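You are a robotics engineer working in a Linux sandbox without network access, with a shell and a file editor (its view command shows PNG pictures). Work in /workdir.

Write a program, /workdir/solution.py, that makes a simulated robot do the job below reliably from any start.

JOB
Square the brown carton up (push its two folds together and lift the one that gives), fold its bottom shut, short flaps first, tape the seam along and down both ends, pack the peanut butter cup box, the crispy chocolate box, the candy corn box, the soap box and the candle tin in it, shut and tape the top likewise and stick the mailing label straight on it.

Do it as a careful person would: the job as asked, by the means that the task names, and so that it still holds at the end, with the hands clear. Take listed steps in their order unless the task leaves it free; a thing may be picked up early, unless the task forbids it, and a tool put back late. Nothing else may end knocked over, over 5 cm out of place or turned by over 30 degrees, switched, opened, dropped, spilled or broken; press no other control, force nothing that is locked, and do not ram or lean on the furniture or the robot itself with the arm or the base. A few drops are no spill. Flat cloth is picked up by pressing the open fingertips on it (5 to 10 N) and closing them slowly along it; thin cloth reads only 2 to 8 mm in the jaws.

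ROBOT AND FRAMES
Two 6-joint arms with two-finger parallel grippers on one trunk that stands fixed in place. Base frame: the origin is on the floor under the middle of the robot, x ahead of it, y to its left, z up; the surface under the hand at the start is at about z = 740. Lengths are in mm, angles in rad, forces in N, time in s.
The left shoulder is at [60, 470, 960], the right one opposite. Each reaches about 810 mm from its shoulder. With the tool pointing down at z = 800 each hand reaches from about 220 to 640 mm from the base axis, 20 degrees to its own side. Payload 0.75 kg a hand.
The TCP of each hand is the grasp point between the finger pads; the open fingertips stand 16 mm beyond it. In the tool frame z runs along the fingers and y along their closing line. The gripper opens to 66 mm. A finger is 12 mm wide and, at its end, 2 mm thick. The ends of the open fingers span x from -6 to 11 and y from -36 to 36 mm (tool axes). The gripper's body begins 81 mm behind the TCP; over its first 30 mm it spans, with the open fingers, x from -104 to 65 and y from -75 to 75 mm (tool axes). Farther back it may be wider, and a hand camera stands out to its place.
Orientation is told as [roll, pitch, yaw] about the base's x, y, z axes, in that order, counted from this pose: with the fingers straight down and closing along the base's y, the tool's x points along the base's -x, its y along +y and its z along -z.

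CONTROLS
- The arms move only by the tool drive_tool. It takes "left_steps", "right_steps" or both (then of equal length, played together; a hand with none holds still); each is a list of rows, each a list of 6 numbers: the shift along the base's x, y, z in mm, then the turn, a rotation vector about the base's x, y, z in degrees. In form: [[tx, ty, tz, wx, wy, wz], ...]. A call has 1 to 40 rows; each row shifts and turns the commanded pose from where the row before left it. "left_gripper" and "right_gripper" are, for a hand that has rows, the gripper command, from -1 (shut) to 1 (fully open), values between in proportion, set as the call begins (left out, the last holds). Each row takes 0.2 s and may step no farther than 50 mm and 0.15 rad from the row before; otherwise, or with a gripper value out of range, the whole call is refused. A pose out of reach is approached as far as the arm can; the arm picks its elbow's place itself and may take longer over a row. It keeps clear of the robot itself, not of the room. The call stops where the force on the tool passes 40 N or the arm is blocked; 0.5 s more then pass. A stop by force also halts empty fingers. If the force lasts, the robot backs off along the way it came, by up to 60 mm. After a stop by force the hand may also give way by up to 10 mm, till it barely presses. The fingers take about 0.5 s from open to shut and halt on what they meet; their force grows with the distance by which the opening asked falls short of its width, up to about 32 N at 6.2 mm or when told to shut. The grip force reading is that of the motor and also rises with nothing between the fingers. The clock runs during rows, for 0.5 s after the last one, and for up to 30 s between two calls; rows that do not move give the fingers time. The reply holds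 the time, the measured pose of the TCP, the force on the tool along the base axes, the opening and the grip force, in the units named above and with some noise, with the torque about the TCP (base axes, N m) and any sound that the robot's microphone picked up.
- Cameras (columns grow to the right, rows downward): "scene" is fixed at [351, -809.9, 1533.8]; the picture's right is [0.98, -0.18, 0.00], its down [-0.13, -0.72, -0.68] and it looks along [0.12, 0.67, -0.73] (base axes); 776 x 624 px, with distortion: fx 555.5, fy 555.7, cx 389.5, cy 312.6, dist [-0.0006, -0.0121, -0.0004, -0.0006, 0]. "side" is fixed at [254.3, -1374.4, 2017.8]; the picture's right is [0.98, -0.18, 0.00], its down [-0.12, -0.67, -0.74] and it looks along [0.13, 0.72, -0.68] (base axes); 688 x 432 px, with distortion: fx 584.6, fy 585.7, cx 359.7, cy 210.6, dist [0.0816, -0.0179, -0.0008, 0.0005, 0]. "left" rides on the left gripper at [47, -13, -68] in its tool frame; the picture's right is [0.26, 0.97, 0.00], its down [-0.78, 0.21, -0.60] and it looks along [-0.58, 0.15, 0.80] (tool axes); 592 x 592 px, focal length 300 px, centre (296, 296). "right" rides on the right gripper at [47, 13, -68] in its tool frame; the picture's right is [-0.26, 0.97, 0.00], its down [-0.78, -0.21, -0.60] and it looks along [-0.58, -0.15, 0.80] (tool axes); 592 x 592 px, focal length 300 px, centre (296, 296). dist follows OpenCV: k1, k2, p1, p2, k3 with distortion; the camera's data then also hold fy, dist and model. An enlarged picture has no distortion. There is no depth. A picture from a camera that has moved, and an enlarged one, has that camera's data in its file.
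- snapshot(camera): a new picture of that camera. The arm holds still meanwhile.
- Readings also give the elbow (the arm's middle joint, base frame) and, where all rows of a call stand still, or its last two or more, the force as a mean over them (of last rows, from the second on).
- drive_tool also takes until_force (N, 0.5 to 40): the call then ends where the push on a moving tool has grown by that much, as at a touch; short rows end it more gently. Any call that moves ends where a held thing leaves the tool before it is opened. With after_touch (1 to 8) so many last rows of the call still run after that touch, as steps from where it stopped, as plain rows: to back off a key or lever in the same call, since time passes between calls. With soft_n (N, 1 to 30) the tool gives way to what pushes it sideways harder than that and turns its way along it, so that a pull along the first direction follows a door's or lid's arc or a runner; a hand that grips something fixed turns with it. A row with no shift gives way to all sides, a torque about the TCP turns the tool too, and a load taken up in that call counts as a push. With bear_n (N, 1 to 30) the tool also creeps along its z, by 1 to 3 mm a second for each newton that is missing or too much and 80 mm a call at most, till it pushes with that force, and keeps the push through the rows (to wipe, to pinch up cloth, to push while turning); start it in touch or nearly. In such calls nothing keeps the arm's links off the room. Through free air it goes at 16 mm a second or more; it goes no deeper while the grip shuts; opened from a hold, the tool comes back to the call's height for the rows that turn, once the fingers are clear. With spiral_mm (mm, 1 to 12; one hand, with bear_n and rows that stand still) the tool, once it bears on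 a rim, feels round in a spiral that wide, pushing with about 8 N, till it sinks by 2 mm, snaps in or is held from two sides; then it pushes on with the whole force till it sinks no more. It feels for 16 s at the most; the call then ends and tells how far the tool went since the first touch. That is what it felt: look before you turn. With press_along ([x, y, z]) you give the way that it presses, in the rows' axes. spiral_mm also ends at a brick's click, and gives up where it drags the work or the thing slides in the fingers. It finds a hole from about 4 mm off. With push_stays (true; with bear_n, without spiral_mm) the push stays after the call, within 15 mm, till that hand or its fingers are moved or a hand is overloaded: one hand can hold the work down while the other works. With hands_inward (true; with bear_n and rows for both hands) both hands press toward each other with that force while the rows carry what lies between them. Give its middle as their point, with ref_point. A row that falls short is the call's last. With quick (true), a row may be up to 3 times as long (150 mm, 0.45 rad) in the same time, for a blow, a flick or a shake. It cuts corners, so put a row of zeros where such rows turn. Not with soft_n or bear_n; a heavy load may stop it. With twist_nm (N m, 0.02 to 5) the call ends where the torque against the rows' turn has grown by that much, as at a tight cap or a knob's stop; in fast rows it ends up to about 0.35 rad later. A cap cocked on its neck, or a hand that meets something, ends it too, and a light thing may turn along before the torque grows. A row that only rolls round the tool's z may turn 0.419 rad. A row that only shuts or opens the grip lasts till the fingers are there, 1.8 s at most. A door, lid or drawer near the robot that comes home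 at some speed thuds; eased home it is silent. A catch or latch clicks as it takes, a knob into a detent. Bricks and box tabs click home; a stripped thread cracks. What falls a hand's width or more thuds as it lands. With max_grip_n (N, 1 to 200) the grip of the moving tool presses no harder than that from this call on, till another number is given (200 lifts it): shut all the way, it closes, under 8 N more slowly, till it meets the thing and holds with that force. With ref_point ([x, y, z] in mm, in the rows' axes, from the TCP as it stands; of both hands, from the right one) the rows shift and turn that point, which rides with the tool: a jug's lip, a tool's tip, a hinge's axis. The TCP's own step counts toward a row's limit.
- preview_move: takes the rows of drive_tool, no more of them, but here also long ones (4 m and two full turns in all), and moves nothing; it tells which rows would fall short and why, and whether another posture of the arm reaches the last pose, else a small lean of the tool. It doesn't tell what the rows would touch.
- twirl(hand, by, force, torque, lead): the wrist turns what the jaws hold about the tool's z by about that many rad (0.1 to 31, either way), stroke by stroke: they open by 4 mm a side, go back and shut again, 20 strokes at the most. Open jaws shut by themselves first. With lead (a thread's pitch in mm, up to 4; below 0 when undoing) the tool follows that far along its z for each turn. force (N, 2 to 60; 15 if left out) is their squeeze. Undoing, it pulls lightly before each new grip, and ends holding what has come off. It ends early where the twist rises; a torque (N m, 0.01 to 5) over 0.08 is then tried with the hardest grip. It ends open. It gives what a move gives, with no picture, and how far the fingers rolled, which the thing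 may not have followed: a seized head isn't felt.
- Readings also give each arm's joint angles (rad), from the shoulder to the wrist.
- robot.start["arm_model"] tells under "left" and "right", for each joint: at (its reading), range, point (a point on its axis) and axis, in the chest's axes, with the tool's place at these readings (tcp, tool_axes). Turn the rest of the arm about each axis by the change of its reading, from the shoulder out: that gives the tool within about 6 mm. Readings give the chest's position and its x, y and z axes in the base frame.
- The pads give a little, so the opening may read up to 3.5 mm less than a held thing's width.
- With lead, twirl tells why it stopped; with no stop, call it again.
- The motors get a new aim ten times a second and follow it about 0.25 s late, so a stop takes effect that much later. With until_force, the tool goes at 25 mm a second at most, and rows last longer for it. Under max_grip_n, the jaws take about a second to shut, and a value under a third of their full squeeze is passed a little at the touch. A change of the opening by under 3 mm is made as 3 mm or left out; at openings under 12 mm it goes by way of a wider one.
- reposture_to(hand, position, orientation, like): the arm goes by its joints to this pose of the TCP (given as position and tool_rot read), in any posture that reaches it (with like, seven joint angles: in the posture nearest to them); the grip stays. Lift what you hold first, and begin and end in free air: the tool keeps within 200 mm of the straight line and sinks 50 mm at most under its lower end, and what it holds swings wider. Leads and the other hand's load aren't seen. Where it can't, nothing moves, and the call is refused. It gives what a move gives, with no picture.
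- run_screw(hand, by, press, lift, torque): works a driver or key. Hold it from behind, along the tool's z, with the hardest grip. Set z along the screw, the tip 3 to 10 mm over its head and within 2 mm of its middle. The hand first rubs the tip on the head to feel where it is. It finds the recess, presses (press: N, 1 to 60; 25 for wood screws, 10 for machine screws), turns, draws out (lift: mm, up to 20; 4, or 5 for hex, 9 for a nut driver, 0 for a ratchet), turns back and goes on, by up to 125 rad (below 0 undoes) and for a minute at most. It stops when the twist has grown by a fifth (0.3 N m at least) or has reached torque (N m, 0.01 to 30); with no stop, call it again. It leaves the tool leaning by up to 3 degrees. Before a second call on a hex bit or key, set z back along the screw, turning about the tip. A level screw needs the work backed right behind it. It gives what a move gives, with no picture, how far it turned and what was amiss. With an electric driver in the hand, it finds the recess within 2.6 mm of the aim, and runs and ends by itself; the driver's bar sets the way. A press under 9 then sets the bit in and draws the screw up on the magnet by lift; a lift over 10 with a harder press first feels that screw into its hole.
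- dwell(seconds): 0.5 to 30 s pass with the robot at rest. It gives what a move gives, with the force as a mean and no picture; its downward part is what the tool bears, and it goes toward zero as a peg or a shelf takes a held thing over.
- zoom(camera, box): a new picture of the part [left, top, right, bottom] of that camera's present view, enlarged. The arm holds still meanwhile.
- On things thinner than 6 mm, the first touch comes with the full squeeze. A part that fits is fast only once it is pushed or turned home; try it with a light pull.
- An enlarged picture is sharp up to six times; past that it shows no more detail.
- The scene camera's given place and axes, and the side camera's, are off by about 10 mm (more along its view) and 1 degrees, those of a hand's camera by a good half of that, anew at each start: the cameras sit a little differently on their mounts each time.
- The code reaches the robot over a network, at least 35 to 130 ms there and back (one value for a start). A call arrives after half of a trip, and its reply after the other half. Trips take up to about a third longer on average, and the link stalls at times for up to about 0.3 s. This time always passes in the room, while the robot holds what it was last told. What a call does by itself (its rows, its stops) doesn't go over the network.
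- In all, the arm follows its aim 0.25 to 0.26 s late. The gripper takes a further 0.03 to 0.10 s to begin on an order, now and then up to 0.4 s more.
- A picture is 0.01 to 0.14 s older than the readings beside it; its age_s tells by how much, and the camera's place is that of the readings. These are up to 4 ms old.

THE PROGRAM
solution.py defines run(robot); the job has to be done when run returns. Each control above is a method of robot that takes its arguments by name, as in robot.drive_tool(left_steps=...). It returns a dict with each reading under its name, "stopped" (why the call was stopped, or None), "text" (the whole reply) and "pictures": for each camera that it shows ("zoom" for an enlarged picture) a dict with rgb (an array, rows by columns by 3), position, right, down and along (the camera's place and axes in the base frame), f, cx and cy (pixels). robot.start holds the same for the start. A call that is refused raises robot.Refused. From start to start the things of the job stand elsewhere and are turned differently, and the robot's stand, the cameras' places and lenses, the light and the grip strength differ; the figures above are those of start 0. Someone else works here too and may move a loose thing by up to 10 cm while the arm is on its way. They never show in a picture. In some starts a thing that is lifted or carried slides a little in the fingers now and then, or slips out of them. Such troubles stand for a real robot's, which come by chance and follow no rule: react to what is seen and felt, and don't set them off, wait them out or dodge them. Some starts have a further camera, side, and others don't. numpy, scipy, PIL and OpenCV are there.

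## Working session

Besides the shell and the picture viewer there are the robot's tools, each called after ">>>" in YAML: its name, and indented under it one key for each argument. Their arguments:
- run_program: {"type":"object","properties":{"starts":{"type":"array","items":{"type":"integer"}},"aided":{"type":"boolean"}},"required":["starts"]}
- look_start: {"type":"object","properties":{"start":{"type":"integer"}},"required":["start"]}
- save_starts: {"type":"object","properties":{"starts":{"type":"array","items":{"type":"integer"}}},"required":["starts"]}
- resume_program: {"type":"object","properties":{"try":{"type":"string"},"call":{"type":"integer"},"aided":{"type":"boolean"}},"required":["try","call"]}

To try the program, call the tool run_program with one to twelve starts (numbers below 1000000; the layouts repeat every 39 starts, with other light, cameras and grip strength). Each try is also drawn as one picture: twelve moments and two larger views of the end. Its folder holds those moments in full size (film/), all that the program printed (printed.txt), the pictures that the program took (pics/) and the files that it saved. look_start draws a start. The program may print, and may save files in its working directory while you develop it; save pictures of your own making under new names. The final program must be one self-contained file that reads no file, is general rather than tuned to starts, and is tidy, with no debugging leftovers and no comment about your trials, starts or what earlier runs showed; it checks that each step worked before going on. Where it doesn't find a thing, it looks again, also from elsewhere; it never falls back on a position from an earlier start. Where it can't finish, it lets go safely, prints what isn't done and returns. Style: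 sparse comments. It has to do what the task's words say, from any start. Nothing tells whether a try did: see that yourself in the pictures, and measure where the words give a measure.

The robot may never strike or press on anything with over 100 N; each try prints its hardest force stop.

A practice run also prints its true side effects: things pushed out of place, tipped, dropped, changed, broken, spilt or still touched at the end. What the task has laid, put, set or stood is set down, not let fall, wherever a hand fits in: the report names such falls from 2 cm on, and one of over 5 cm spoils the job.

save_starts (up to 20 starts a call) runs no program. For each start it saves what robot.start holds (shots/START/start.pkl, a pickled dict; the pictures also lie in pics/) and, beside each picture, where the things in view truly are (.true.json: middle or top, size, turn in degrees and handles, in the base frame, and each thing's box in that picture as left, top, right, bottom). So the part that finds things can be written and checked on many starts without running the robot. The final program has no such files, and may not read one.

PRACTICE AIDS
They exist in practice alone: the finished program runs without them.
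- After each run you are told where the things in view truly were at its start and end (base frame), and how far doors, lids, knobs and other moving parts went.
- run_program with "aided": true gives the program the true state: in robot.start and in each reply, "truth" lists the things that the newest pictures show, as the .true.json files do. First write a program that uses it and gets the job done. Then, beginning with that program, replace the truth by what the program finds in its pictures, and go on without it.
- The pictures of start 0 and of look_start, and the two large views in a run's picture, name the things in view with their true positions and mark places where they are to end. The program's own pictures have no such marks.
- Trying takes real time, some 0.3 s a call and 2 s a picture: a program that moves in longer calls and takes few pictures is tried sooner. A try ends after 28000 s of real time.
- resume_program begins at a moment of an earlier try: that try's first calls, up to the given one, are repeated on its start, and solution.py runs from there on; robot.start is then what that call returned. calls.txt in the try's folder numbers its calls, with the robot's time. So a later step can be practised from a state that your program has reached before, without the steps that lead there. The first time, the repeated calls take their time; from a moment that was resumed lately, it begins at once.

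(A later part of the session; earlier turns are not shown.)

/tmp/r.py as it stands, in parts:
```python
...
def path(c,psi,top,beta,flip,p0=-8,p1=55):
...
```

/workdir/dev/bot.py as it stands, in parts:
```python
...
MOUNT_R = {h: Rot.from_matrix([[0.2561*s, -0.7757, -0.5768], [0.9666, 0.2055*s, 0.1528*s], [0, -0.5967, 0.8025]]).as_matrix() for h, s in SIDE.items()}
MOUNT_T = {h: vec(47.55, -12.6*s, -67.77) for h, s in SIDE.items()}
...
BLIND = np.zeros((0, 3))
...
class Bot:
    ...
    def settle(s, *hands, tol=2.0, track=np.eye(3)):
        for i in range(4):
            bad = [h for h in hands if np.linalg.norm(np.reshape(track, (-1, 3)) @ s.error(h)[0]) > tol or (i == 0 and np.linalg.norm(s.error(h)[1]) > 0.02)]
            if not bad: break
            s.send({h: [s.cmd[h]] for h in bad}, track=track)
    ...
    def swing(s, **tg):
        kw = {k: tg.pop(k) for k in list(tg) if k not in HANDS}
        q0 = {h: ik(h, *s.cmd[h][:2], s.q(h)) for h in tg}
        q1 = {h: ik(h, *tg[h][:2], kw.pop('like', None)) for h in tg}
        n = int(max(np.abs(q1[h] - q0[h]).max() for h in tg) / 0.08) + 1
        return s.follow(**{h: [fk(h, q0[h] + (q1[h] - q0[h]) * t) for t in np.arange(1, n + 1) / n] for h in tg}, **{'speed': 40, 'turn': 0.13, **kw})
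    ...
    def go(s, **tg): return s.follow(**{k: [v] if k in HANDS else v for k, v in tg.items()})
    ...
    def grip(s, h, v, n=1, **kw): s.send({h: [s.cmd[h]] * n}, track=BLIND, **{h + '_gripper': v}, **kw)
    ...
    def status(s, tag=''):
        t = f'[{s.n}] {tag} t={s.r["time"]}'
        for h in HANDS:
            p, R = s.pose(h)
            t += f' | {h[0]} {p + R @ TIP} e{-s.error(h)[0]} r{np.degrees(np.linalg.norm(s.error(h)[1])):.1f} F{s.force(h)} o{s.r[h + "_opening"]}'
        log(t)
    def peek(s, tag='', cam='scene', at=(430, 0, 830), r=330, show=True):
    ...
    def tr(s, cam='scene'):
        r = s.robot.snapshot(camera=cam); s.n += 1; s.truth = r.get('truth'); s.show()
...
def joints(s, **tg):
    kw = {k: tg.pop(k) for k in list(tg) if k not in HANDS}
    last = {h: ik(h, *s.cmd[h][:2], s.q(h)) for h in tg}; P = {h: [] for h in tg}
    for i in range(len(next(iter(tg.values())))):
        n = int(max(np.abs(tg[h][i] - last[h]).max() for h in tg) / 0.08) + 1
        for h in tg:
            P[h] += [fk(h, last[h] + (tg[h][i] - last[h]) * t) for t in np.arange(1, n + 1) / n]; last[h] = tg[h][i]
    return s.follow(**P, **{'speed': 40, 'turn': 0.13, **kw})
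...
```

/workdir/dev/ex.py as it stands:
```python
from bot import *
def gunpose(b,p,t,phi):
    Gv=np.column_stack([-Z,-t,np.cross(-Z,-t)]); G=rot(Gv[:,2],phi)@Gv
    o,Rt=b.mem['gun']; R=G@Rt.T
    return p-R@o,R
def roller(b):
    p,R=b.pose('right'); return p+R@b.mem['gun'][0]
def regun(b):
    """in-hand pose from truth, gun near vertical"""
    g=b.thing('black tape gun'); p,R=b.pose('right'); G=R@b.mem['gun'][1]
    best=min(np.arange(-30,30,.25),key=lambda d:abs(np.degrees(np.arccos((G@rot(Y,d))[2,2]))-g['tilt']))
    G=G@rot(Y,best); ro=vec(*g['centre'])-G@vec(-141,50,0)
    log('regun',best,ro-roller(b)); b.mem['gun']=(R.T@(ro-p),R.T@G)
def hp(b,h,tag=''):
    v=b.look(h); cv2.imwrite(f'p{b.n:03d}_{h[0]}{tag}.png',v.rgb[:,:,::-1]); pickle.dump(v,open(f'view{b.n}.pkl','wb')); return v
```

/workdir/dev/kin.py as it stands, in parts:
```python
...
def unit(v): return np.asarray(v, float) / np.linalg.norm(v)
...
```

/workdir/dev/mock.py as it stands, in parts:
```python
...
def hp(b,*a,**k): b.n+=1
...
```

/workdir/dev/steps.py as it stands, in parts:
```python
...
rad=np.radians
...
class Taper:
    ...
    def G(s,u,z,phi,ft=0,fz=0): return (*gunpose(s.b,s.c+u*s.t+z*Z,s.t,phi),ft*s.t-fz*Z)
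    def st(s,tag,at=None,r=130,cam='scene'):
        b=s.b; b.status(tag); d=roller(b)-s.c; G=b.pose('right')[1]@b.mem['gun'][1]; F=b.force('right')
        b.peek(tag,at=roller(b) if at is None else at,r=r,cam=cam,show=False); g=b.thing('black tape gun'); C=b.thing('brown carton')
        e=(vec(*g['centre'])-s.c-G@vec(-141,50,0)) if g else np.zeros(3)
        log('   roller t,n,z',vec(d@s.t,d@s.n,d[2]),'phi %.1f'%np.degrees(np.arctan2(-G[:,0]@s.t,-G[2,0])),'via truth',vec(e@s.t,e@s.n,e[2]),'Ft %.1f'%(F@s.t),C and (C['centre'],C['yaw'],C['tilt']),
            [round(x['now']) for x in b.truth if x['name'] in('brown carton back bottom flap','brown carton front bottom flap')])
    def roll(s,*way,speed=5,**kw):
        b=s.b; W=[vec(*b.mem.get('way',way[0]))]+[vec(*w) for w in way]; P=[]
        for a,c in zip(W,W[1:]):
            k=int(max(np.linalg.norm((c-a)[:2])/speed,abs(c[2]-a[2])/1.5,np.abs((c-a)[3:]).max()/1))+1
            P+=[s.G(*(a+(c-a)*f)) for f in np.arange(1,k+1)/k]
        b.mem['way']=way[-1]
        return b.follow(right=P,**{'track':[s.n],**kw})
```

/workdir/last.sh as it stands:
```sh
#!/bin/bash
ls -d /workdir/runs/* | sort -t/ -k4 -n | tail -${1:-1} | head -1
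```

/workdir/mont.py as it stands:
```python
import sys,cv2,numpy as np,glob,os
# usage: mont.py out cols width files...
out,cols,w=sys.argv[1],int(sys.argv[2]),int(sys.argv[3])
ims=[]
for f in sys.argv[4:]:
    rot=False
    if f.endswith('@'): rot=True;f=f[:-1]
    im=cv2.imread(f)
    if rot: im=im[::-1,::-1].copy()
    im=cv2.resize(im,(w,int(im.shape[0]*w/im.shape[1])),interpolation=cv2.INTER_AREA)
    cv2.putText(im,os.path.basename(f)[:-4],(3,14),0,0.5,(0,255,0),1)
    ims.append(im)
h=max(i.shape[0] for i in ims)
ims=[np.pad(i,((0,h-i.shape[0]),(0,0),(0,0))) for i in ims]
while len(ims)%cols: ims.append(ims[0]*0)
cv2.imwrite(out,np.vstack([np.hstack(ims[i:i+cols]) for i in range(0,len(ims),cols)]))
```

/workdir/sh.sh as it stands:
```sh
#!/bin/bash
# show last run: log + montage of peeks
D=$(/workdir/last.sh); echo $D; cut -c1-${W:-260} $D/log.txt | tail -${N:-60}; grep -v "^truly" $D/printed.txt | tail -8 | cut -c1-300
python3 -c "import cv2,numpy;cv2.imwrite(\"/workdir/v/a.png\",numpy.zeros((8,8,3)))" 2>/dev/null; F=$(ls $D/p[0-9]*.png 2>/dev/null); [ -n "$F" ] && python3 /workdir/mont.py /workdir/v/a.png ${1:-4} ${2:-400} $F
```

```bash
cd /workdir; ./sh.sh 3 520
```

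```text
/workdir/runs/033_start16
[169] resumed t=389.8 | l [350.2  20.1 930.6] e[-1.9  2.8  1.6] r0.8 F[ 0.9  0.5 11.5] o65.5 | r [ 577.5  -69.3 1044.9] e[-1.5  0.7  1. ] r0.2 F[-4.3 -2.5 -7.5] o21.8
[170] press t=391.2 | l [350.2  20.1 930.6] e[-1.9  2.8  1.6] r0.8 F[-0.8  1.1 12.2] o65.5 | r [ 564.1  -62.2 1037.5] e[ 1.2  1.9 -2.3] r0.9 F[12.8  4.5 -1.3] o22.0
   roller t,n,z [-136.3    2.2  863.7] phi 1.2 via truth [-137.3    1.8  864. ] Ft -9.5 ([368.0, -87.0, 876.0], -26.0, 90) [90, 90]
SOUND 172 heard rip
[172] up t=394.5 | l [350.5  20.2 930.8] e[-1.6  2.9  1.8] r0.7 F[-0.9 -0.5 11.8] o65.5 | r [ 549.1  -56.5 1109.7] e[-4.8  5.3  9.4] r1.9 F[-4.7 -7.  -6.2] o22.0
   roller t,n,z [-129.4    2.7  934.4] phi 4.1 via truth [-130.6    1.8  934.8] Ft 1.2 ([368.0, -87.0, 876.0], -26.0, 90) [90, 90]
SOUND 174 heard rip, rip, rip
[174] top t=401.7 | l [348.5  18.9 930.9] e[-3.5  1.6  1.9] r0.3 F[-1.6  1.9  7.9] o66.0 | r [ 394.5   14.4 1114.4] e[-8.   2.2 -0.6] r3.9 F[9.3 2.9 6. ] o22.0
   roller t,n,z [-11.9  -1.5 940.9] phi 21.5 via truth [-13.3  -1.8 941.5] Ft -7.1 ([367.0, -88.0, 877.0], -26.0, 90) [90, 90]
SOUND 178 heard rip
[182] held t=411.8 | l [436.   56.3 931. ] e[0.2 4.2 2. ] r1.5 F[-0.4  1.7 14.1] o66.0 | r [ 363.    30.2 1115.3] e[-40.6  21.2  -0.3] r5.0 F[0.3 0.8 1.6] o21.8
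   roller t,n,z [ 25.8   1.3 941.2] phi 20.4 via truth [ 25.    0.8 940.5] Ft 0.1 ([362.0, -87.0, 876.0], -26.0, 90) [90, 90]
SOUND 184 heard rip, rip, rip
[184] top2 t=417.6 | l [435.5  56.2 930.5] e[-0.3  4.   1.5] r1.7 F[-1.3  1.3 13.1] o66.0 | r [ 213.9   95.4 1081.5] e[-22.3  -1.6  -5.6] r3.4 F[ 1.1 -5.2  2.5] o22.0
   roller t,n,z [119.3 -11.2 935.9] phi 44.6 via truth [118.7 -11.4 937.5] Ft -3.3 ([362.0, -87.0, 876.0], -26.0, 90) [90, 90]
[186] corner t=420.0 | l [435.5  56.2 930.5] e[-0.3  4.   1.5] r1.7 F[-0.9  0.7 13.6] o66.0 | r [ 201.2  116.7 1082.2] e[3.1 4.6 1.9] r1.8 F[ 1.  -6.6 -5.8] o21.8
   roller t,n,z [136.2   5.5 938.9] phi 46.5 via truth [135.7   4.5 938.7] Ft -3.8 ([362.0, -87.0, 876.0], -26.0, 90) [90, 90]
SOUND 188 heard rip
[188] down t=423.9 | l [435.5  56.2 930.5] e[-0.3  4.   1.5] r1.7 F[-0.7  0.4 13.7] o66.0 | r [ 224.8  109.5 1042.3] e[ 52.7 -11.5  57.9] r12.9 F[-1.4  0.8  8.5] o23.0
   roller t,n,z [ 83.6  12.8 923.9] phi 58.4 via truth [ 82.2  11.8 928.6] Ft 1.6 ([362.0, -87.0, 876.0], -26.0, 90) [90, 90]
      C [362.0, -87.0, 876.0] y-26.0 t90, back B=90, back wall=92, black tape gun [251.0, 75.0, 1045.0] y-25.0 t88, front B=90, left B=100, left wall=88, right B=100, right wall=88
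```

View /workdir/v/a.png

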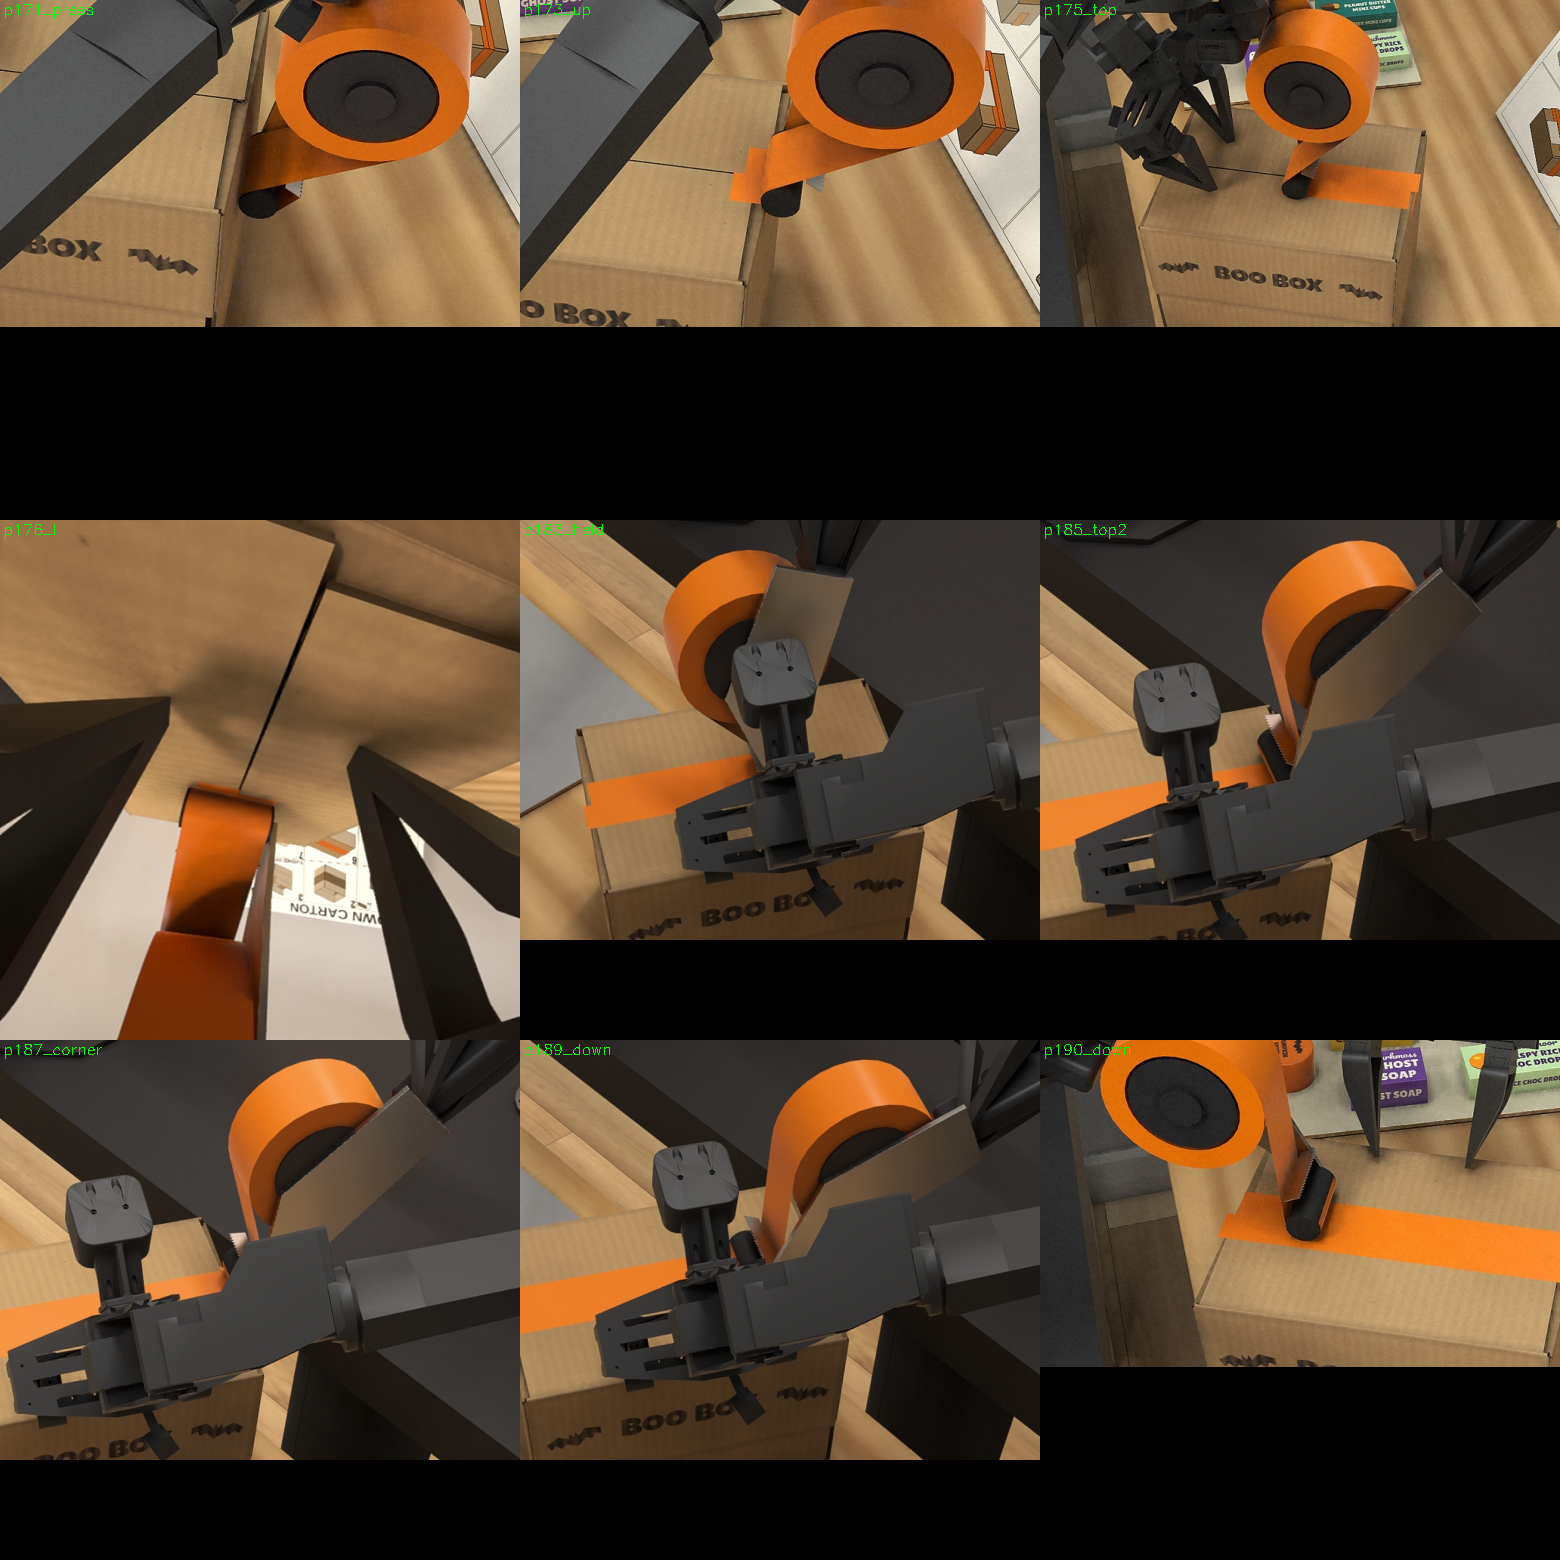

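```bash
cd /workdir; cat > solution.py <<'EOF'
import sys; sys.path.insert(0,'/workdir/dev')
from steps import *
def run(robot):
    b=Bot(robot,'033_start16',186); b.watch=['black tape gun','C']
    T=Taper(b,(400,-9),64); G,st,n,t,c,roll=T.G,T.st,T.n,T.t,T.c,T.roll
    b.mem['way']=(132,937,45,0,0)
    roll((141,930,45,0,0),(141,912,45,0,0),track=[n,Z]); st('round',r=150,cam='side')
    roll((136,910,45,-1.5,0),track=[n,Z]); st('press',r=150,cam='side')
    roll((136,866,46,-1.5,0),track=[n,Z]); st('down',r=150,cam='side')
    roll((136,866,35,-1.5,0),track=[n,Z]); st('35',r=150,cam='side')
    roll((139,866,25,-1.5,0),track=[n,Z]); st('25',r=150,cam='side')
    roll((170,866,25,0,0),track=[n,Z]); st('off',r=150,cam='side')
    roll((190,990,35,0,0),speed=15,track=[n,Z]); st('away',r=250,cam='side')
    b.go(left=(b.cmd['left'][0]+Z*80+n*50,b.cmd['left'][1])); b.peek('end',at=c+850*Z,r=200); b.peek('end',at=c+850*Z,r=200,cam='side')
EOF
python3 dev/mock.py 2>&1 | tail -22
```

```text
Traceback (most recent call last):
  File "/workdir/dev/mock.py", line 44, in <module>
    r=Mock(); runpy.run_path('/workdir/solution.py')['run'](r); print('mock ok',round(r.t))
              ~~~~~~~~~~~~~~~~~~~~~~~~~~~~~~~~~~~~~~~~~~~~~^^^
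  File "/workdir/solution.py", line 13, in run
    roll((190,990,35,0,0),speed=15,track=[n,Z]); st('away',r=250,cam='side')
    ~~~~^^^^^^^^^^^^^^^^^^^^^^^^^^^^^^^^^^^^^^^
  File "/workdir/dev/steps.py", line 89, in roll
    return b.follow(right=P,**{'track':[s.n],**kw})
           ~~~~~~~~^^^^^^^^^^^^^^^^^^^^^^^^^^^^^^^^
  File "/workdir/dev/bot.py", line 118, in follow
    s.send({h: v[i:i + 40] for h, v in paths.items()}, **kw)
    ~~~~~~^^^^^^^^^^^^^^^^^^^^^^^^^^^^^^^^^^^^^^^^^^^^^^^^^^
  File "/workdir/dev/bot.py", line 81, in send
    if margin(q) < 0: raise RuntimeError(f'{h} cannot reach {p} {R[:,2]} {q}')
                      ^^^^^^^^^^^^^^^^^^^^^^^^^^^^^^^^^^^^^^^^^^^^^^^^^^^^^^^^
RuntimeError: right cannot reach [ 162.4  121.5 1162.6] [ 0.7  0.4 -0.6] None
```

>>> resume_program:
  try: "033_start16"
  call: 186
  aided: true

```text
start 16: the program crashed; ended at 433 s after 12 calls; force stops 0; side effects: parcel gun is still touched; parcel back bottom is still touched; picture: runs/034_start16/film.png
truly, at the start (base frame, mm): brown carton middle [439.0, 75.0, 742.0], turned -90.0 degrees; peanut butter cup box middle [611.0, 437.0, 760.0], turned -6.0 degrees; brown carton inside top [394.0, 75.0, 828.0], turned -90.0 degrees; crispy chocolate box middle [601.0, 345.0, 759.0], turned -4.0 degrees; candy corn box middle [477.0, 452.0, 761.0], turned -9.0 degrees; soap box middle [472.0, 359.0, 761.0], turned -6.0 degrees; candle tin middle [384.0, 408.0, 764.0], turned -96.0 degrees; mailing label middle [464.0, -469.0, 821.0], turned -90.0 degrees; brown carton back bottom flap middle [345.0, -95.0, 752.0], turned to 0.0 degrees (shut 90.0, open 0.0); brown carton front bottom flap middle [345.0, 75.0, 742.0], turned to 0.0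 degrees (shut 90.0, open 0.0); brown carton left bottom flap middle [349.0, 110.0, 749.0], turned to 0.0 degrees (shut 90.0, open 0.0); brown carton back wall middle [439.0, -95.0, 752.0], turned to 178.0 degrees (shut 90.0, open 0.0); brown carton right bottom flap middle [349.0, -130.0, 745.0], turned to -0.0 degrees (shut 90.0, open 0.0); brown carton left wall middle [439.0, 110.0, 749.0], turned to 2.0 degrees (shut 90.0, open 0.0); brown carton right wall middle [439.0, -130.0, 745.0], turned to 2.0 degrees (shut 90.0, open 0.0); brown carton back top flap middle [533.0, -95.0, 752.0], turned to 0.0 degrees (shut 90.0, open 0.0)
truly, at the end (base frame, mm): brown carton middle [361.0, -89.0, 876.0], turned -26.0 degrees; peanut butter cup box middle [611.0, 437.0, 760.0], turned -6.0 degrees; brown carton inside top [399.0, -11.0, 921.0], turned -26.0 degrees; crispy chocolate box middle [601.0, 345.0, 759.0], turned -4.0 degrees; candy corn box middle [477.0, 452.0, 761.0], turned -9.0 degrees; soap box middle [472.0, 359.0, 761.0], turned -6.0 degrees; candle tin middle [384.0, 408.0, 764.0], turned -96.0 degrees; mailing label middle [464.0, -469.0, 821.0], turned -90.0 degrees; brown carton back bottom flap middle [424.0, 25.0, 927.0], turned to 90.4 degrees (shut 90.0, open 0.0); brown carton back wall middle [443.0, 64.0, 876.0], turned to 92.3 degrees (shut 90.0, open 0.0); black tape gun middle [265.0, 38.0, 1044.0], turned -54.0 degrees; brown carton right bottom flap middle [474.0, -46.0, 916.0], turned to 99.9 degrees (shut 90.0, open 0.0); brown carton left bottom flap middle [330.0, 21.0, 915.0], turned to 100.3 degrees (shut 90.0, open 0.0); brown carton front bottom flap middle [380.0, -50.0, 927.0], turned to 90.5 degrees (shut 90.0, open 0.0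); brown carton left wall middle [293.0, 41.0, 876.0], turned to 87.7 degrees (shut 90.0, open 0.0); brown carton right wall middle [511.0, -66.0, 876.0], turned to 87.7 degrees (shut 90.0, open 0.0)
truly, parts that move: brown carton back bottom flap turns from 90 (shut) to 0 (open) degrees: 0 at the start, 0 to 90.5 on the way, 90.4 at the end; brown carton front bottom flap turns from 90 (shut) to 0 (open) degrees: 0 at the start, 0 to 90.5 on the way, 90.5 at the end; brown carton left bottom flap turns from 90 (shut) to 0 (open) degrees: 0 at the start, 0 to 100.3 on the way, 100.3 at the end; brown carton back wall turns from 90 (shut) to 0 (open) degrees: 178 at the start, 92.3 to 178 on the way, 92.3 at the end; brown carton right bottom flap turns from 90 (shut) to 0 (open) degrees: -0 at the start, -0 to 99.9 on the way, 99.9 at the end; brown carton left wall turns from 90 (shut) to 0 (open) degrees: 2 at the start, 2 to 87.7 on the way, 87.7 at the end; brown carton right wall turns from 90 (shut) to 0 (open) degrees: 2 at the start, 2 to 87.7 on the way, 87.7 at the end; brown carton back top flap turns from 90 (shut) to 0 (open) degrees: 0 at the start, 0 to 0.8 on the way, 0.8 at the end
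Traceback (most recent call last):
  File "solution.py", line 13, in run
    roll((190,990,35,0,0),speed=15,track=[n,Z]); st('away',r=250,cam='side')
    ~~~~^^^^^^^^^^^^^^^^^^^^^^^^^^^^^^^^^^^^^^^
  File "/workdir/dev/steps.py", line 89, in roll
    return b.follow(right=P,**{'track':[s.n],**kw})
           ~~~~~~~~^^^^^^^^^^^^^^^^^^^^^^^^^^^^^^^^
  File "/workdir/dev/bot.py", line 118, in follow
    s.send({h: v[i:i + 40] for h, v in paths.items()}, **kw)
    ~~~~~~^^^^^^^^^^^^^^^^^^^^^^^^^^^^^^^^^^^^^^^^^^^^^^^^^^
  File "/workdir/dev/bot.py", line 81, in send
    if margin(q) < 0: raise RuntimeError(f'{h} cannot reach {p} {R[:,2]} {q}')
                      ^^^^^^^^^^^^^^^^^^^^^^^^^^^^^^^^^^^^^^^^^^^^^^^^^^^^^^^^
RuntimeError: right cannot reach [ 162.4  121.5 1162.6] [ 0.7  0.4 -0.6] None
```

```bash
cd /workdir; ./sh.sh 3 520
```

```text
/workdir/runs/034_start16
[186] resumed t=420.0 | l [435.5  56.2 930.5] e[-0.3  4.   1.5] r1.7 F[-0.5  2.3 12.9] o66.0 | r [ 201.2  116.7 1082.2] e[3.1 4.6 1.9] r1.8 F[-0.2 -8.3 -6.5] o21.8
[187] round t=422.1 | l [435.5  56.2 930.5] e[-0.3  4.   1.5] r1.7 F[-0.8  1.7 12.3] o66.0 | r [ 200.5  115.  1070.2] e[26.7 -3.5 27. ] r7.9 F[-2.   4.9  4.1] o21.8
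   roller t,n,z [115.5   8.6 939. ] phi 52.7 via truth [115.9   7.7 938.8] Ft 3.9 ([362.0, -87.0, 876.0], -26.0, 90) [90, 90]
SOUND 189 heard rip
[189] press t=423.3 | l [435.5  56.2 930.5] e[-0.3  4.   1.5] r1.7 F[-1.7  1.  12.7] o66.0 | r [ 218.2  102.3 1064.1] e[ 45.2 -16.7  28.5] r10.5 F[-1.2  7.7  4.6] o22.0
   roller t,n,z [ 88.    4.8 938.5] phi 55.4 via truth [ 86.9   3.4 938.7] Ft 4.5 ([362.0, -87.0, 876.0], -26.0, 90) [90, 90]
SOUND 191 heard rip
[191] down t=425.9 | l [435.9  56.  930.5] e[0.  3.8 1.5] r1.7 F[-1.   0.5 13.1] o66.0 | r [ 214.2  102.7 1008.7] e[ 55.3 -20.9  33.3] r17.0 F[-0.5  3.9 10.5] o26.5
   roller t,n,z [ 77.1   5.4 899.3] phi 61.9 via truth [ 75.3   4.6 912.6] Ft 2.2 ([362.0, -87.0, 876.0], -26.0, 90) [90, 90]
STOP 193 stopped in row 3 (right hand): the arm was blocked; the commanded pose is now the measured one
[193] 35 t=427.3 | l [435.8  56.  930.5] e[0.  3.9 1.5] r1.7 F[-0.2  0.   3.4] o66.0 | r [218.6  95.3 994.7] e[-0. -0. -0.] r0.0 F[ 0.6 -5.8 -0.6] o27.0
   roller t,n,z [ 64.7   0.5 892.3] phi 64.3 via truth [ 63.4  -2.3 907.1] Ft -3.1 ([362.0, -87.0, 876.0], -26.0, 90) [90, 90]
[195] 25 t=430.6 | l [436.3  55.7 932.2] e[0.5 3.6 3.2] r1.7 F[ 0.4 -0.8 -0.1] o66.0 | r [ 268.7   89.8 1066.1] e[52.  -4.5 38.1] r9.8 F[0.9 6.5 9.1] o26.5
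   roller t,n,z [ 90.3  18.8 904.1] phi 34.3 via truth [ 84.1   5.5 920.4] Ft 2.0 ([362.0, -87.0, 876.0], -26.0, 90) [90, 90]
STOP 197 stopped in row 7 (right hand): the arm was blocked; the commanded pose is now the measured one
[197] off t=432.6 | l [434.9  54.3 932.5] e[-0.9  2.1  3.5] r1.6 F[ 1.1 -0.7  1.1] o66.0 | r [ 245.8   87.2 1033.1] e[-0. -0. -0.] r0.0 F[-0.6  6.2  3.6] o26.8
   roller t,n,z [ 93.9   2.3 879.5] phi 39.4 via truth [ 90.8 -16.3 903.4] Ft 3.3 ([361.0, -89.0, 876.0], -26.0, 90) [90, 90]
           ~~~~~~~~^^^^^^^^^^^^^^^^^^^^^^^^^^^^^^^^
  File "/workdir/dev/bot.py", line 118, in follow
    s.send({h: v[i:i + 40] for h, v in paths.items()}, **kw)
    ~~~~~~^^^^^^^^^^^^^^^^^^^^^^^^^^^^^^^^^^^^^^^^^^^^^^^^^^
  File "/workdir/dev/bot.py", line 81, in send
    if margin(q) < 0: raise RuntimeError(f'{h} cannot reach {p} {R[:,2]} {q}')
                      ^^^^^^^^^^^^^^^^^^^^^^^^^^^^^^^^^^^^^^^^^^^^^^^^^^^^^^^^
RuntimeError: right cannot reach [ 162.4  121.5 1162.6] [ 0.7  0.4 -0.6] None
```

View /workdir/v/a.png

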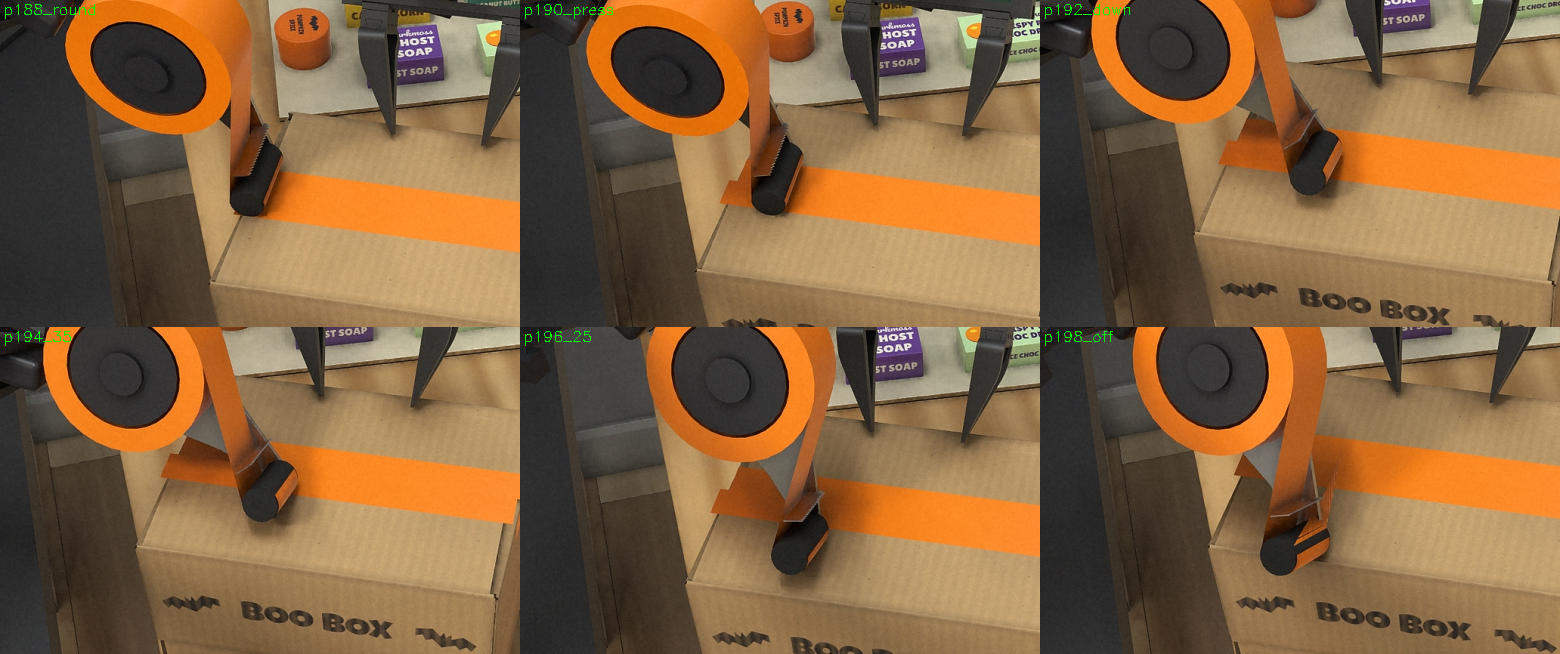

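```bash
cd /workdir; cat > solution.py <<'EOF'
import sys; sys.path.insert(0,'/workdir/dev')
from steps import *
def run(robot):
    b=Bot(robot,'033_start16',186); b.watch=['black tape gun','C']
    T=Taper(b,(400,-9),64); G,st,n,t,c,roll=T.G,T.st,T.n,T.t,T.c,T.roll
    b.mem['way']=(132,937,45,0,0)
    roll((150,940,43,0,0),track=[n,Z,t]); st('out',r=150,cam='side')
    roll((147,915,45,0,0),track=[n,Z,t]); st('round',r=150,cam='side')
    roll((136,912,45,-1.5,0),track=[n,Z]); st('press',r=150,cam='side')
    roll((136,866,46,-1.5,0),track=[n,Z]); st('down',r=150,cam='side')
    roll((136,866,35,-1.5,0),track=[n,Z]); st('35',r=150,cam='side')
    roll((139,866,25,-1.5,0),track=[n,Z]); st('25',r=150,cam='side')
    roll((170,866,25,0,0),track=[n,Z]); st('off',r=150,cam='side')
    roll((170,970,10,0,0),speed=15,track=[n,Z]); st('away',r=250,cam='side')
    b.go(left=(b.cmd['left'][0]+Z*60+n*50,b.cmd['left'][1])); b.peek('end',at=c+850*Z,r=200); b.peek('end',at=c+850*Z,r=200,cam='side')
EOF
python3 dev/mock.py 2>&1 | tail -3
```

```text
mock ok 18
```

>>> resume_program:
  try: "033_start16"
  call: 186
  aided: true

```text
start 16: the program ran to its end; ended at 440 s after 19 calls; force stops 0; side effects: parcel gun is still touched; picture: runs/035_start16/film.png
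truly, at the start (base frame, mm): brown carton middle [439.0, 75.0, 742.0], turned -90.0 degrees; peanut butter cup box middle [611.0, 437.0, 760.0], turned -6.0 degrees; brown carton inside top [394.0, 75.0, 828.0], turned -90.0 degrees; crispy chocolate box middle [601.0, 345.0, 759.0], turned -4.0 degrees; candy corn box middle [477.0, 452.0, 761.0], turned -9.0 degrees; soap box middle [472.0, 359.0, 761.0], turned -6.0 degrees; candle tin middle [384.0, 408.0, 764.0], turned -96.0 degrees; mailing label middle [464.0, -469.0, 821.0], turned -90.0 degrees; brown carton back bottom flap middle [345.0, -95.0, 752.0], turned to 0.0 degrees (shut 90.0, open 0.0); brown carton front bottom flap middle [345.0, 75.0, 742.0], turned to 0.0 degrees (shut 90.0, open 0.0); brown carton left bottom flap middle [349.0, 110.0, 749.0], turned to 0.0 degrees (shut 90.0, open 0.0); brown carton back wall middle [439.0, -95.0, 752.0], turned to 178.0 degrees (shut 90.0, open 0.0); brown carton right bottom flap middle [349.0, -130.0, 745.0], turned to -0.0 degrees (shut 90.0, open 0.0); brown carton left wall middle [439.0, 110.0, 749.0], turned to 2.0 degrees (shut 90.0, open 0.0); brown carton right wall middle [439.0, -130.0, 745.0], turned to 2.0 degrees (shut 90.0, open 0.0); brown carton back top flap middle [533.0, -95.0, 752.0], turned to 0.0 degrees (shut 90.0, open 0.0)
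truly, at the end (base frame, mm): brown carton middle [363.0, -85.0, 876.0], turned -26.0 degrees; peanut butter cup box middle [611.0, 437.0, 760.0], turned -6.0 degrees; brown carton inside top [401.0, -7.0, 921.0], turned -26.0 degrees; crispy chocolate box middle [601.0, 345.0, 759.0], turned -4.0 degrees; candy corn box middle [477.0, 452.0, 761.0], turned -9.0 degrees; soap box middle [472.0, 359.0, 761.0], turned -6.0 degrees; candle tin middle [384.0, 408.0, 764.0], turned -96.0 degrees; mailing label middle [464.0, -469.0, 821.0], turned -90.0 degrees; black tape gun middle [266.0, 54.0, 1108.0], turned -51.0 degrees; brown carton back bottom flap middle [426.0, 29.0, 927.0], turned to 90.4 degrees (shut 90.0, open 0.0); brown carton back wall middle [445.0, 68.0, 876.0], turned to 92.3 degrees (shut 90.0, open 0.0); brown carton right bottom flap middle [476.0, -42.0, 916.0], turned to 99.9 degrees (shut 90.0, open 0.0); brown carton left bottom flap middle [332.0, 25.0, 916.0], turned to 100.3 degrees (shut 90.0, open 0.0); brown carton front bottom flap middle [382.0, -47.0, 927.0], turned to 90.4 degrees (shut 90.0, open 0.0); brown carton right wall middle [513.0, -62.0, 876.0], turned to 87.7 degrees (shut 90.0, open 0.0); brown carton left wall middle [294.0, 45.0, 876.0], turned to 87.7 degrees (shut 90.0, open 0.0)
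truly, parts that move: brown carton back bottom flap turns from 90 (shut) to 0 (open) degrees: 0 at the start, 0 to 90.5 on the way, 90.4 at the end; brown carton front bottom flap turns from 90 (shut) to 0 (open) degrees: 0 at the start, 0 to 90.5 on the way, 90.4 at the end; brown carton left bottom flap turns from 90 (shut) to 0 (open) degrees: 0 at the start, 0 to 100.3 on the way, 100.3 at the end; brown carton back wall turns from 90 (shut) to 0 (open) degrees: 178 at the start, 92.3 to 178 on the way, 92.3 at the end; brown carton right bottom flap turns from 90 (shut) to 0 (open) degrees: -0 at the start, -0 to 99.9 on the way, 99.9 at the end; brown carton left wall turns from 90 (shut) to 0 (open) degrees: 2 at the start, 2 to 87.7 on the way, 87.7 at the end; brown carton right wall turns from 90 (shut) to 0 (open) degrees: 2 at the start, 2 to 87.7 on the way, 87.7 at the end; brown carton back top flap turns from 90 (shut) to 0 (open) degrees: 0 at the start, 0 to 0 on the way, 0 at the end
```

```bash
cd /workdir; ./sh.sh 4 420 | grep -v "^\["
```

```text
/workdir/runs/035_start16
   roller t,n,z [126.9   3.9 958.2] phi 48.3 via truth [127.6   3.2 957.8] Ft -4.0 ([362.0, -87.0, 876.0], -26.0, 90) [90, 90]
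   roller t,n,z [142.9   4.2 921.6] phi 46.7 via truth [141.5   3.5 921.9] Ft 0.9 ([362.0, -87.0, 876.0], -26.0, 90) [90, 90]
   roller t,n,z [133.3   3.4 915.6] phi 46.9 via truth [132.9   2.3 914.1] Ft 8.8 ([362.0, -87.0, 876.0], -26.0, 90) [90, 90]
SOUND 193 heard rip
   roller t,n,z [132.1   1.  872.8] phi 47.5 via truth [132.9  -0.5 872.9] Ft 3.5 ([362.0, -87.0, 876.0], -26.0, 90) [90, 90]
SOUND 195 heard snap
   roller t,n,z [137.  -0. 863.] phi 37.1 via truth [137.4  -1.9 862.4] Ft 8.8 ([362.0, -87.0, 876.0], -26.0, 90) [90, 90]
   roller t,n,z [147.4  -0.1 867.8] phi 26.4 via truth [147.7  -1.9 866.5] Ft 8.3 ([362.0, -87.0, 876.0], -26.0, 90) [90, 90]
   roller t,n,z [168.2  -7.4 857.9] phi 25.7 via truth [169.1  -9.5 856.3] Ft -2.2 ([362.0, -87.0, 876.0], -26.0, 90) [90, 90]
   roller t,n,z [175.1  -3.7 961.6] phi 8.9 via truth [175.8  -5.4 961. ] Ft -1.9 ([362.0, -87.0, 876.0], -26.0, 90) [90, 90]
      C [363.0, -85.0, 876.0] y-26.0 t90, back B=90, back wall=92, black tape gun [266.0, 54.0, 1108.0] y-51.0 t86, front B=90, left B=100, left wall=88, right B=100, right wall=88
      C [363.0, -85.0, 876.0] y-26.0 t90, back B=90, back wall=92, black tape gun [266.0, 54.0, 1108.0] y-51.0 t86, front B=90, left B=100, left wall=88, right B=100, right wall=88
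```

View /workdir/v/a.png

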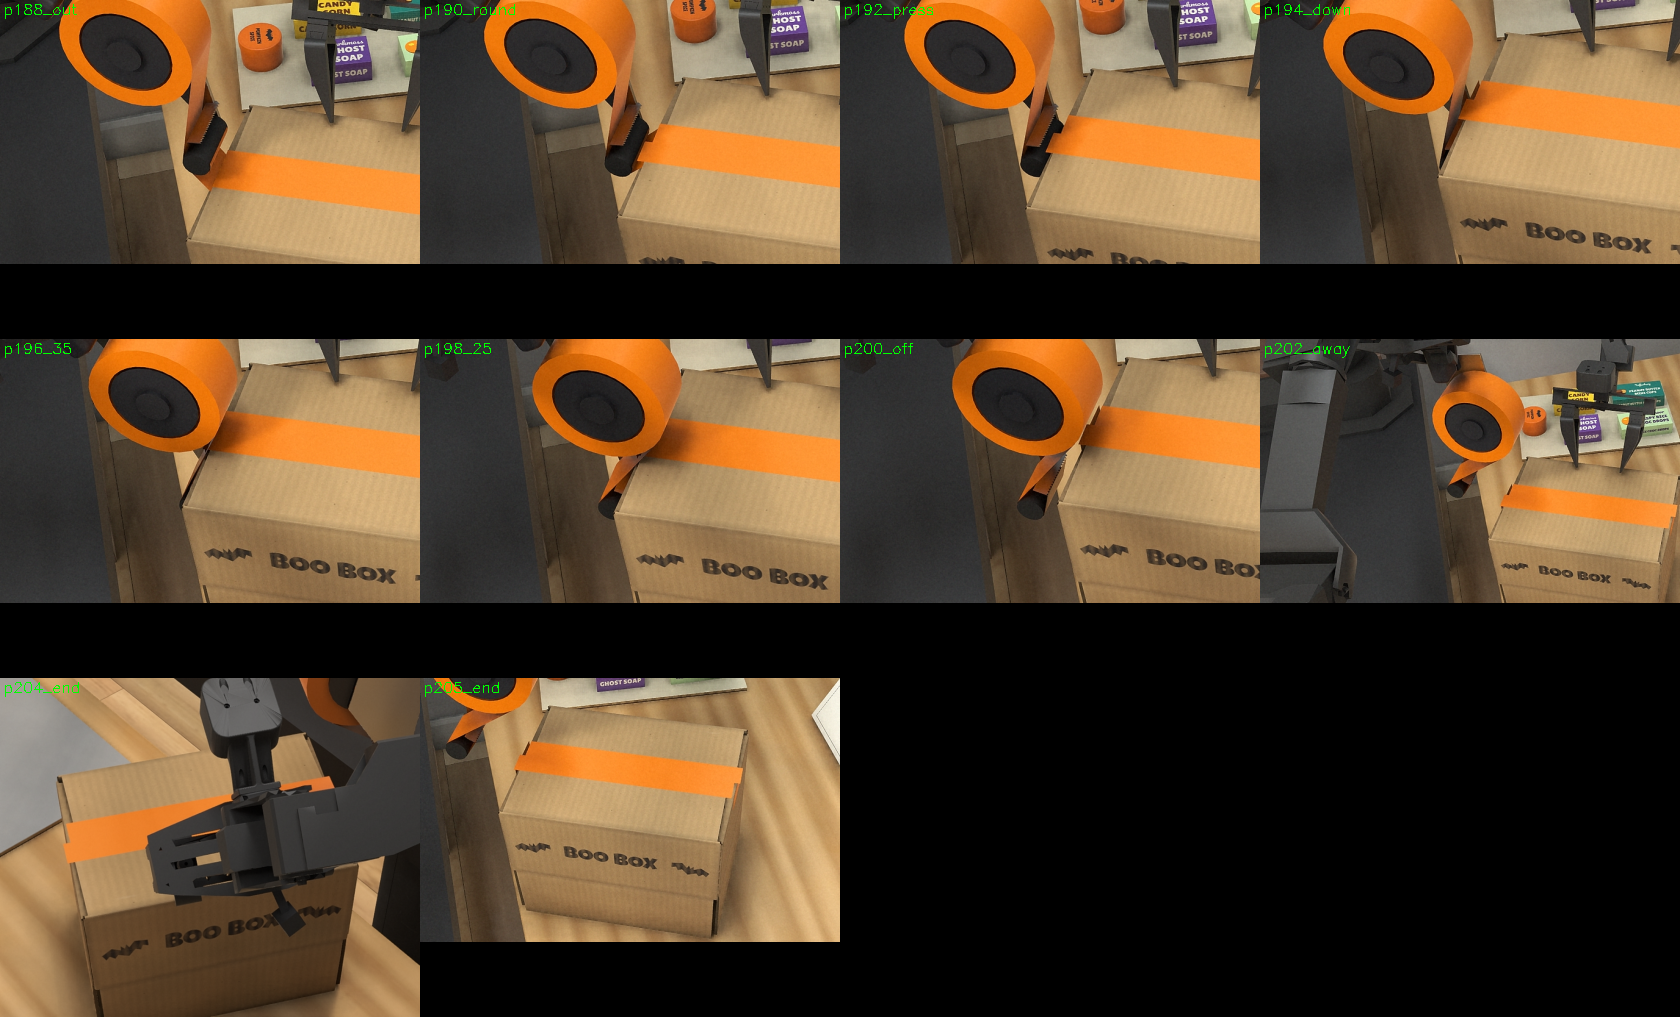

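```bash
cd /workdir
cat >> dev/steps.py <<'EOF'
def eye(h,C,at,up=Z,roll=0):
    """tool pose that puts the hand camera at C looking at a point"""
    a=unit(np.asarray(at,float)-C); r=unit(np.cross(a,up)); Rc=np.column_stack([r,np.cross(a,r),a])@Rz(rad(roll)); R=Rc@MOUNT_R[h].T
    return (C-R@MOUNT_T[h],R)
EOF
cat > solution.py <<'EOF'
import sys; sys.path.insert(0,'/workdir/dev')
from steps import *
def run(robot):
    b=Bot(robot,'035_start16',203); b.watch=['black tape gun','C']
    T=Taper(b,(401,-7),64); G,st,n,t,c,roll=T.G,T.st,T.n,T.t,T.c,T.roll
    b.go(left=(vec(380,260,1020),R0))
    ro=vec(599,-376,775)
    Rg=rot(Y,-41)@R0@Rz(np.pi)
    g=ro+vec(-184,33,-9)
    b.go(right=G(-60,970,10)[:2],speed=20)
    b.joints(right=[ik('right',g+Z*200,Rg)],turn=.07); b.mem.pop('pointright'); b.status('over')
    b.go(right=(g+Z*50,Rg),speed=15); b.settle('right'); b.status('low'); b.tr()
    b.mem['loadright']=None
    b.go(right=(g+Z*1,Rg),speed=5,track=BLIND); b.status('down'); b.peek('down',at=(420,-340,820),r=200)
    b.grip('right',1,3); b.go(right=(g+Z*110,Rg),speed=15); b.tr()
    Rd=aim(vec(0.25,0,-1),x=vec(-1,0,0))
    b.joints(right=[ik('right',vec(420,-330,960),R0)])
    R=aim(-Z+0.3*n,x=-t); b.go(right=(c-230*t+950*Z,R),left=(c+230*t+950*Z,aim(-Z-0.3*n,x=t))); hp(b,'right'); hp(b,'left')
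EOF
python3 dev/mock.py -v 2>&1 | tail -12
```

```text
    R=aim(-Z+0.3*n,x=-t); b.go(right=(c-230*t+950*Z,R),left=(c+230*t+950*Z,aim(-Z-0.3*n,x=t))); hp(b,'right'); hp(b,'left')
                          ~~~~^^^^^^^^^^^^^^^^^^^^^^^^^^^^^^^^^^^^^^^^^^^^^^^^^^^^^^^^^^^^^^^^
  File "/workdir/dev/bot.py", line 129, in go
    def go(s, **tg): return s.follow(**{k: [v] if k in HANDS else v for k, v in tg.items()})
                            ~~~~~~~~^^^^^^^^^^^^^^^^^^^^^^^^^^^^^^^^^^^^^^^^^^^^^^^^^^^^^^^^
  File "/workdir/dev/bot.py", line 118, in follow
    s.send({h: v[i:i + 40] for h, v in paths.items()}, **kw)
    ~~~~~~^^^^^^^^^^^^^^^^^^^^^^^^^^^^^^^^^^^^^^^^^^^^^^^^^^
  File "/workdir/dev/bot.py", line 81, in send
    if margin(q) < 0: raise RuntimeError(f'{h} cannot reach {p} {R[:,2]} {q}')
                      ^^^^^^^^^^^^^^^^^^^^^^^^^^^^^^^^^^^^^^^^^^^^^^^^^^^^^^^^
RuntimeError: right cannot reach [ 593.8 -124.3  950.7] [ 0.1  0.2 -1. ] None
```

```bash
cd /workdir; python3 - <<'EOF'
s=open('solution.py').read()
i=s.index("    R=aim(-Z+0.3*n")
s=s[:i]+"""    b.swing(right=eye('right',vec(540,-230,980),c-123*t+860*Z),left=eye('left',vec(290,190,980),c+123*t+860*Z)); hp(b,'right'); hp(b,'left')
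"""
open('solution.py','w').write(s)
EOF
python3 dev/mock.py -v 2>&1 | tail -12
```

```text
  call 204  left step 0.12 margin 0.60 q [0.58, 0.07, 1.61, 0.01, 1.46, 0.58]
  call 205  right step 0.05 margin 0.68 q [0.83, 0.47, 0.71, 0.02, 1.22, -0.36]
  call 206  right step 0.07 margin 0.68 q [0.56, -0.16, 2.17, -0.78, 0.56, -1.85]
  call 207  right step 0.06 margin 0.80 q [0.54, -0.21, 2.31, -0.81, 0.51, -2.01]
  call 208  right step 0.19 margin 0.65 q [0.53, 0.27, 2.46, -2.13, 0.41, -0.57]
  call 210  right step 0.04 margin 0.62 q [0.53, 0.45, 2.44, -2.43, 0.49, -0.24]
  call 212  right step 0.02 margin 0.62 q [0.53, 0.42, 2.45, -2.43, 0.49, -0.25]
  call 213  right step 0.17 margin 0.62 q [0.53, 0.02, 2.42, -1.43, 0.34, -1.31]
  call 215  right step 0.08 margin 0.69 q [0.39, 0.13, 1.8, -0.12, 1.2, 0.34]
  call 216  right step 0.07 margin 0.93 q [0.38, 0.13, 1.75, -0.04, 1.26, 0.4]
  call 217  left step 0.09 margin 0.70 q [0.56, 0.39, 2.41, 2.11, 1.31, 0.05] right step 0.06 margin 0.34 q [0.23, 0.89, 1.31, 1.58, 1.55, 0.71]
mock ok 43
```

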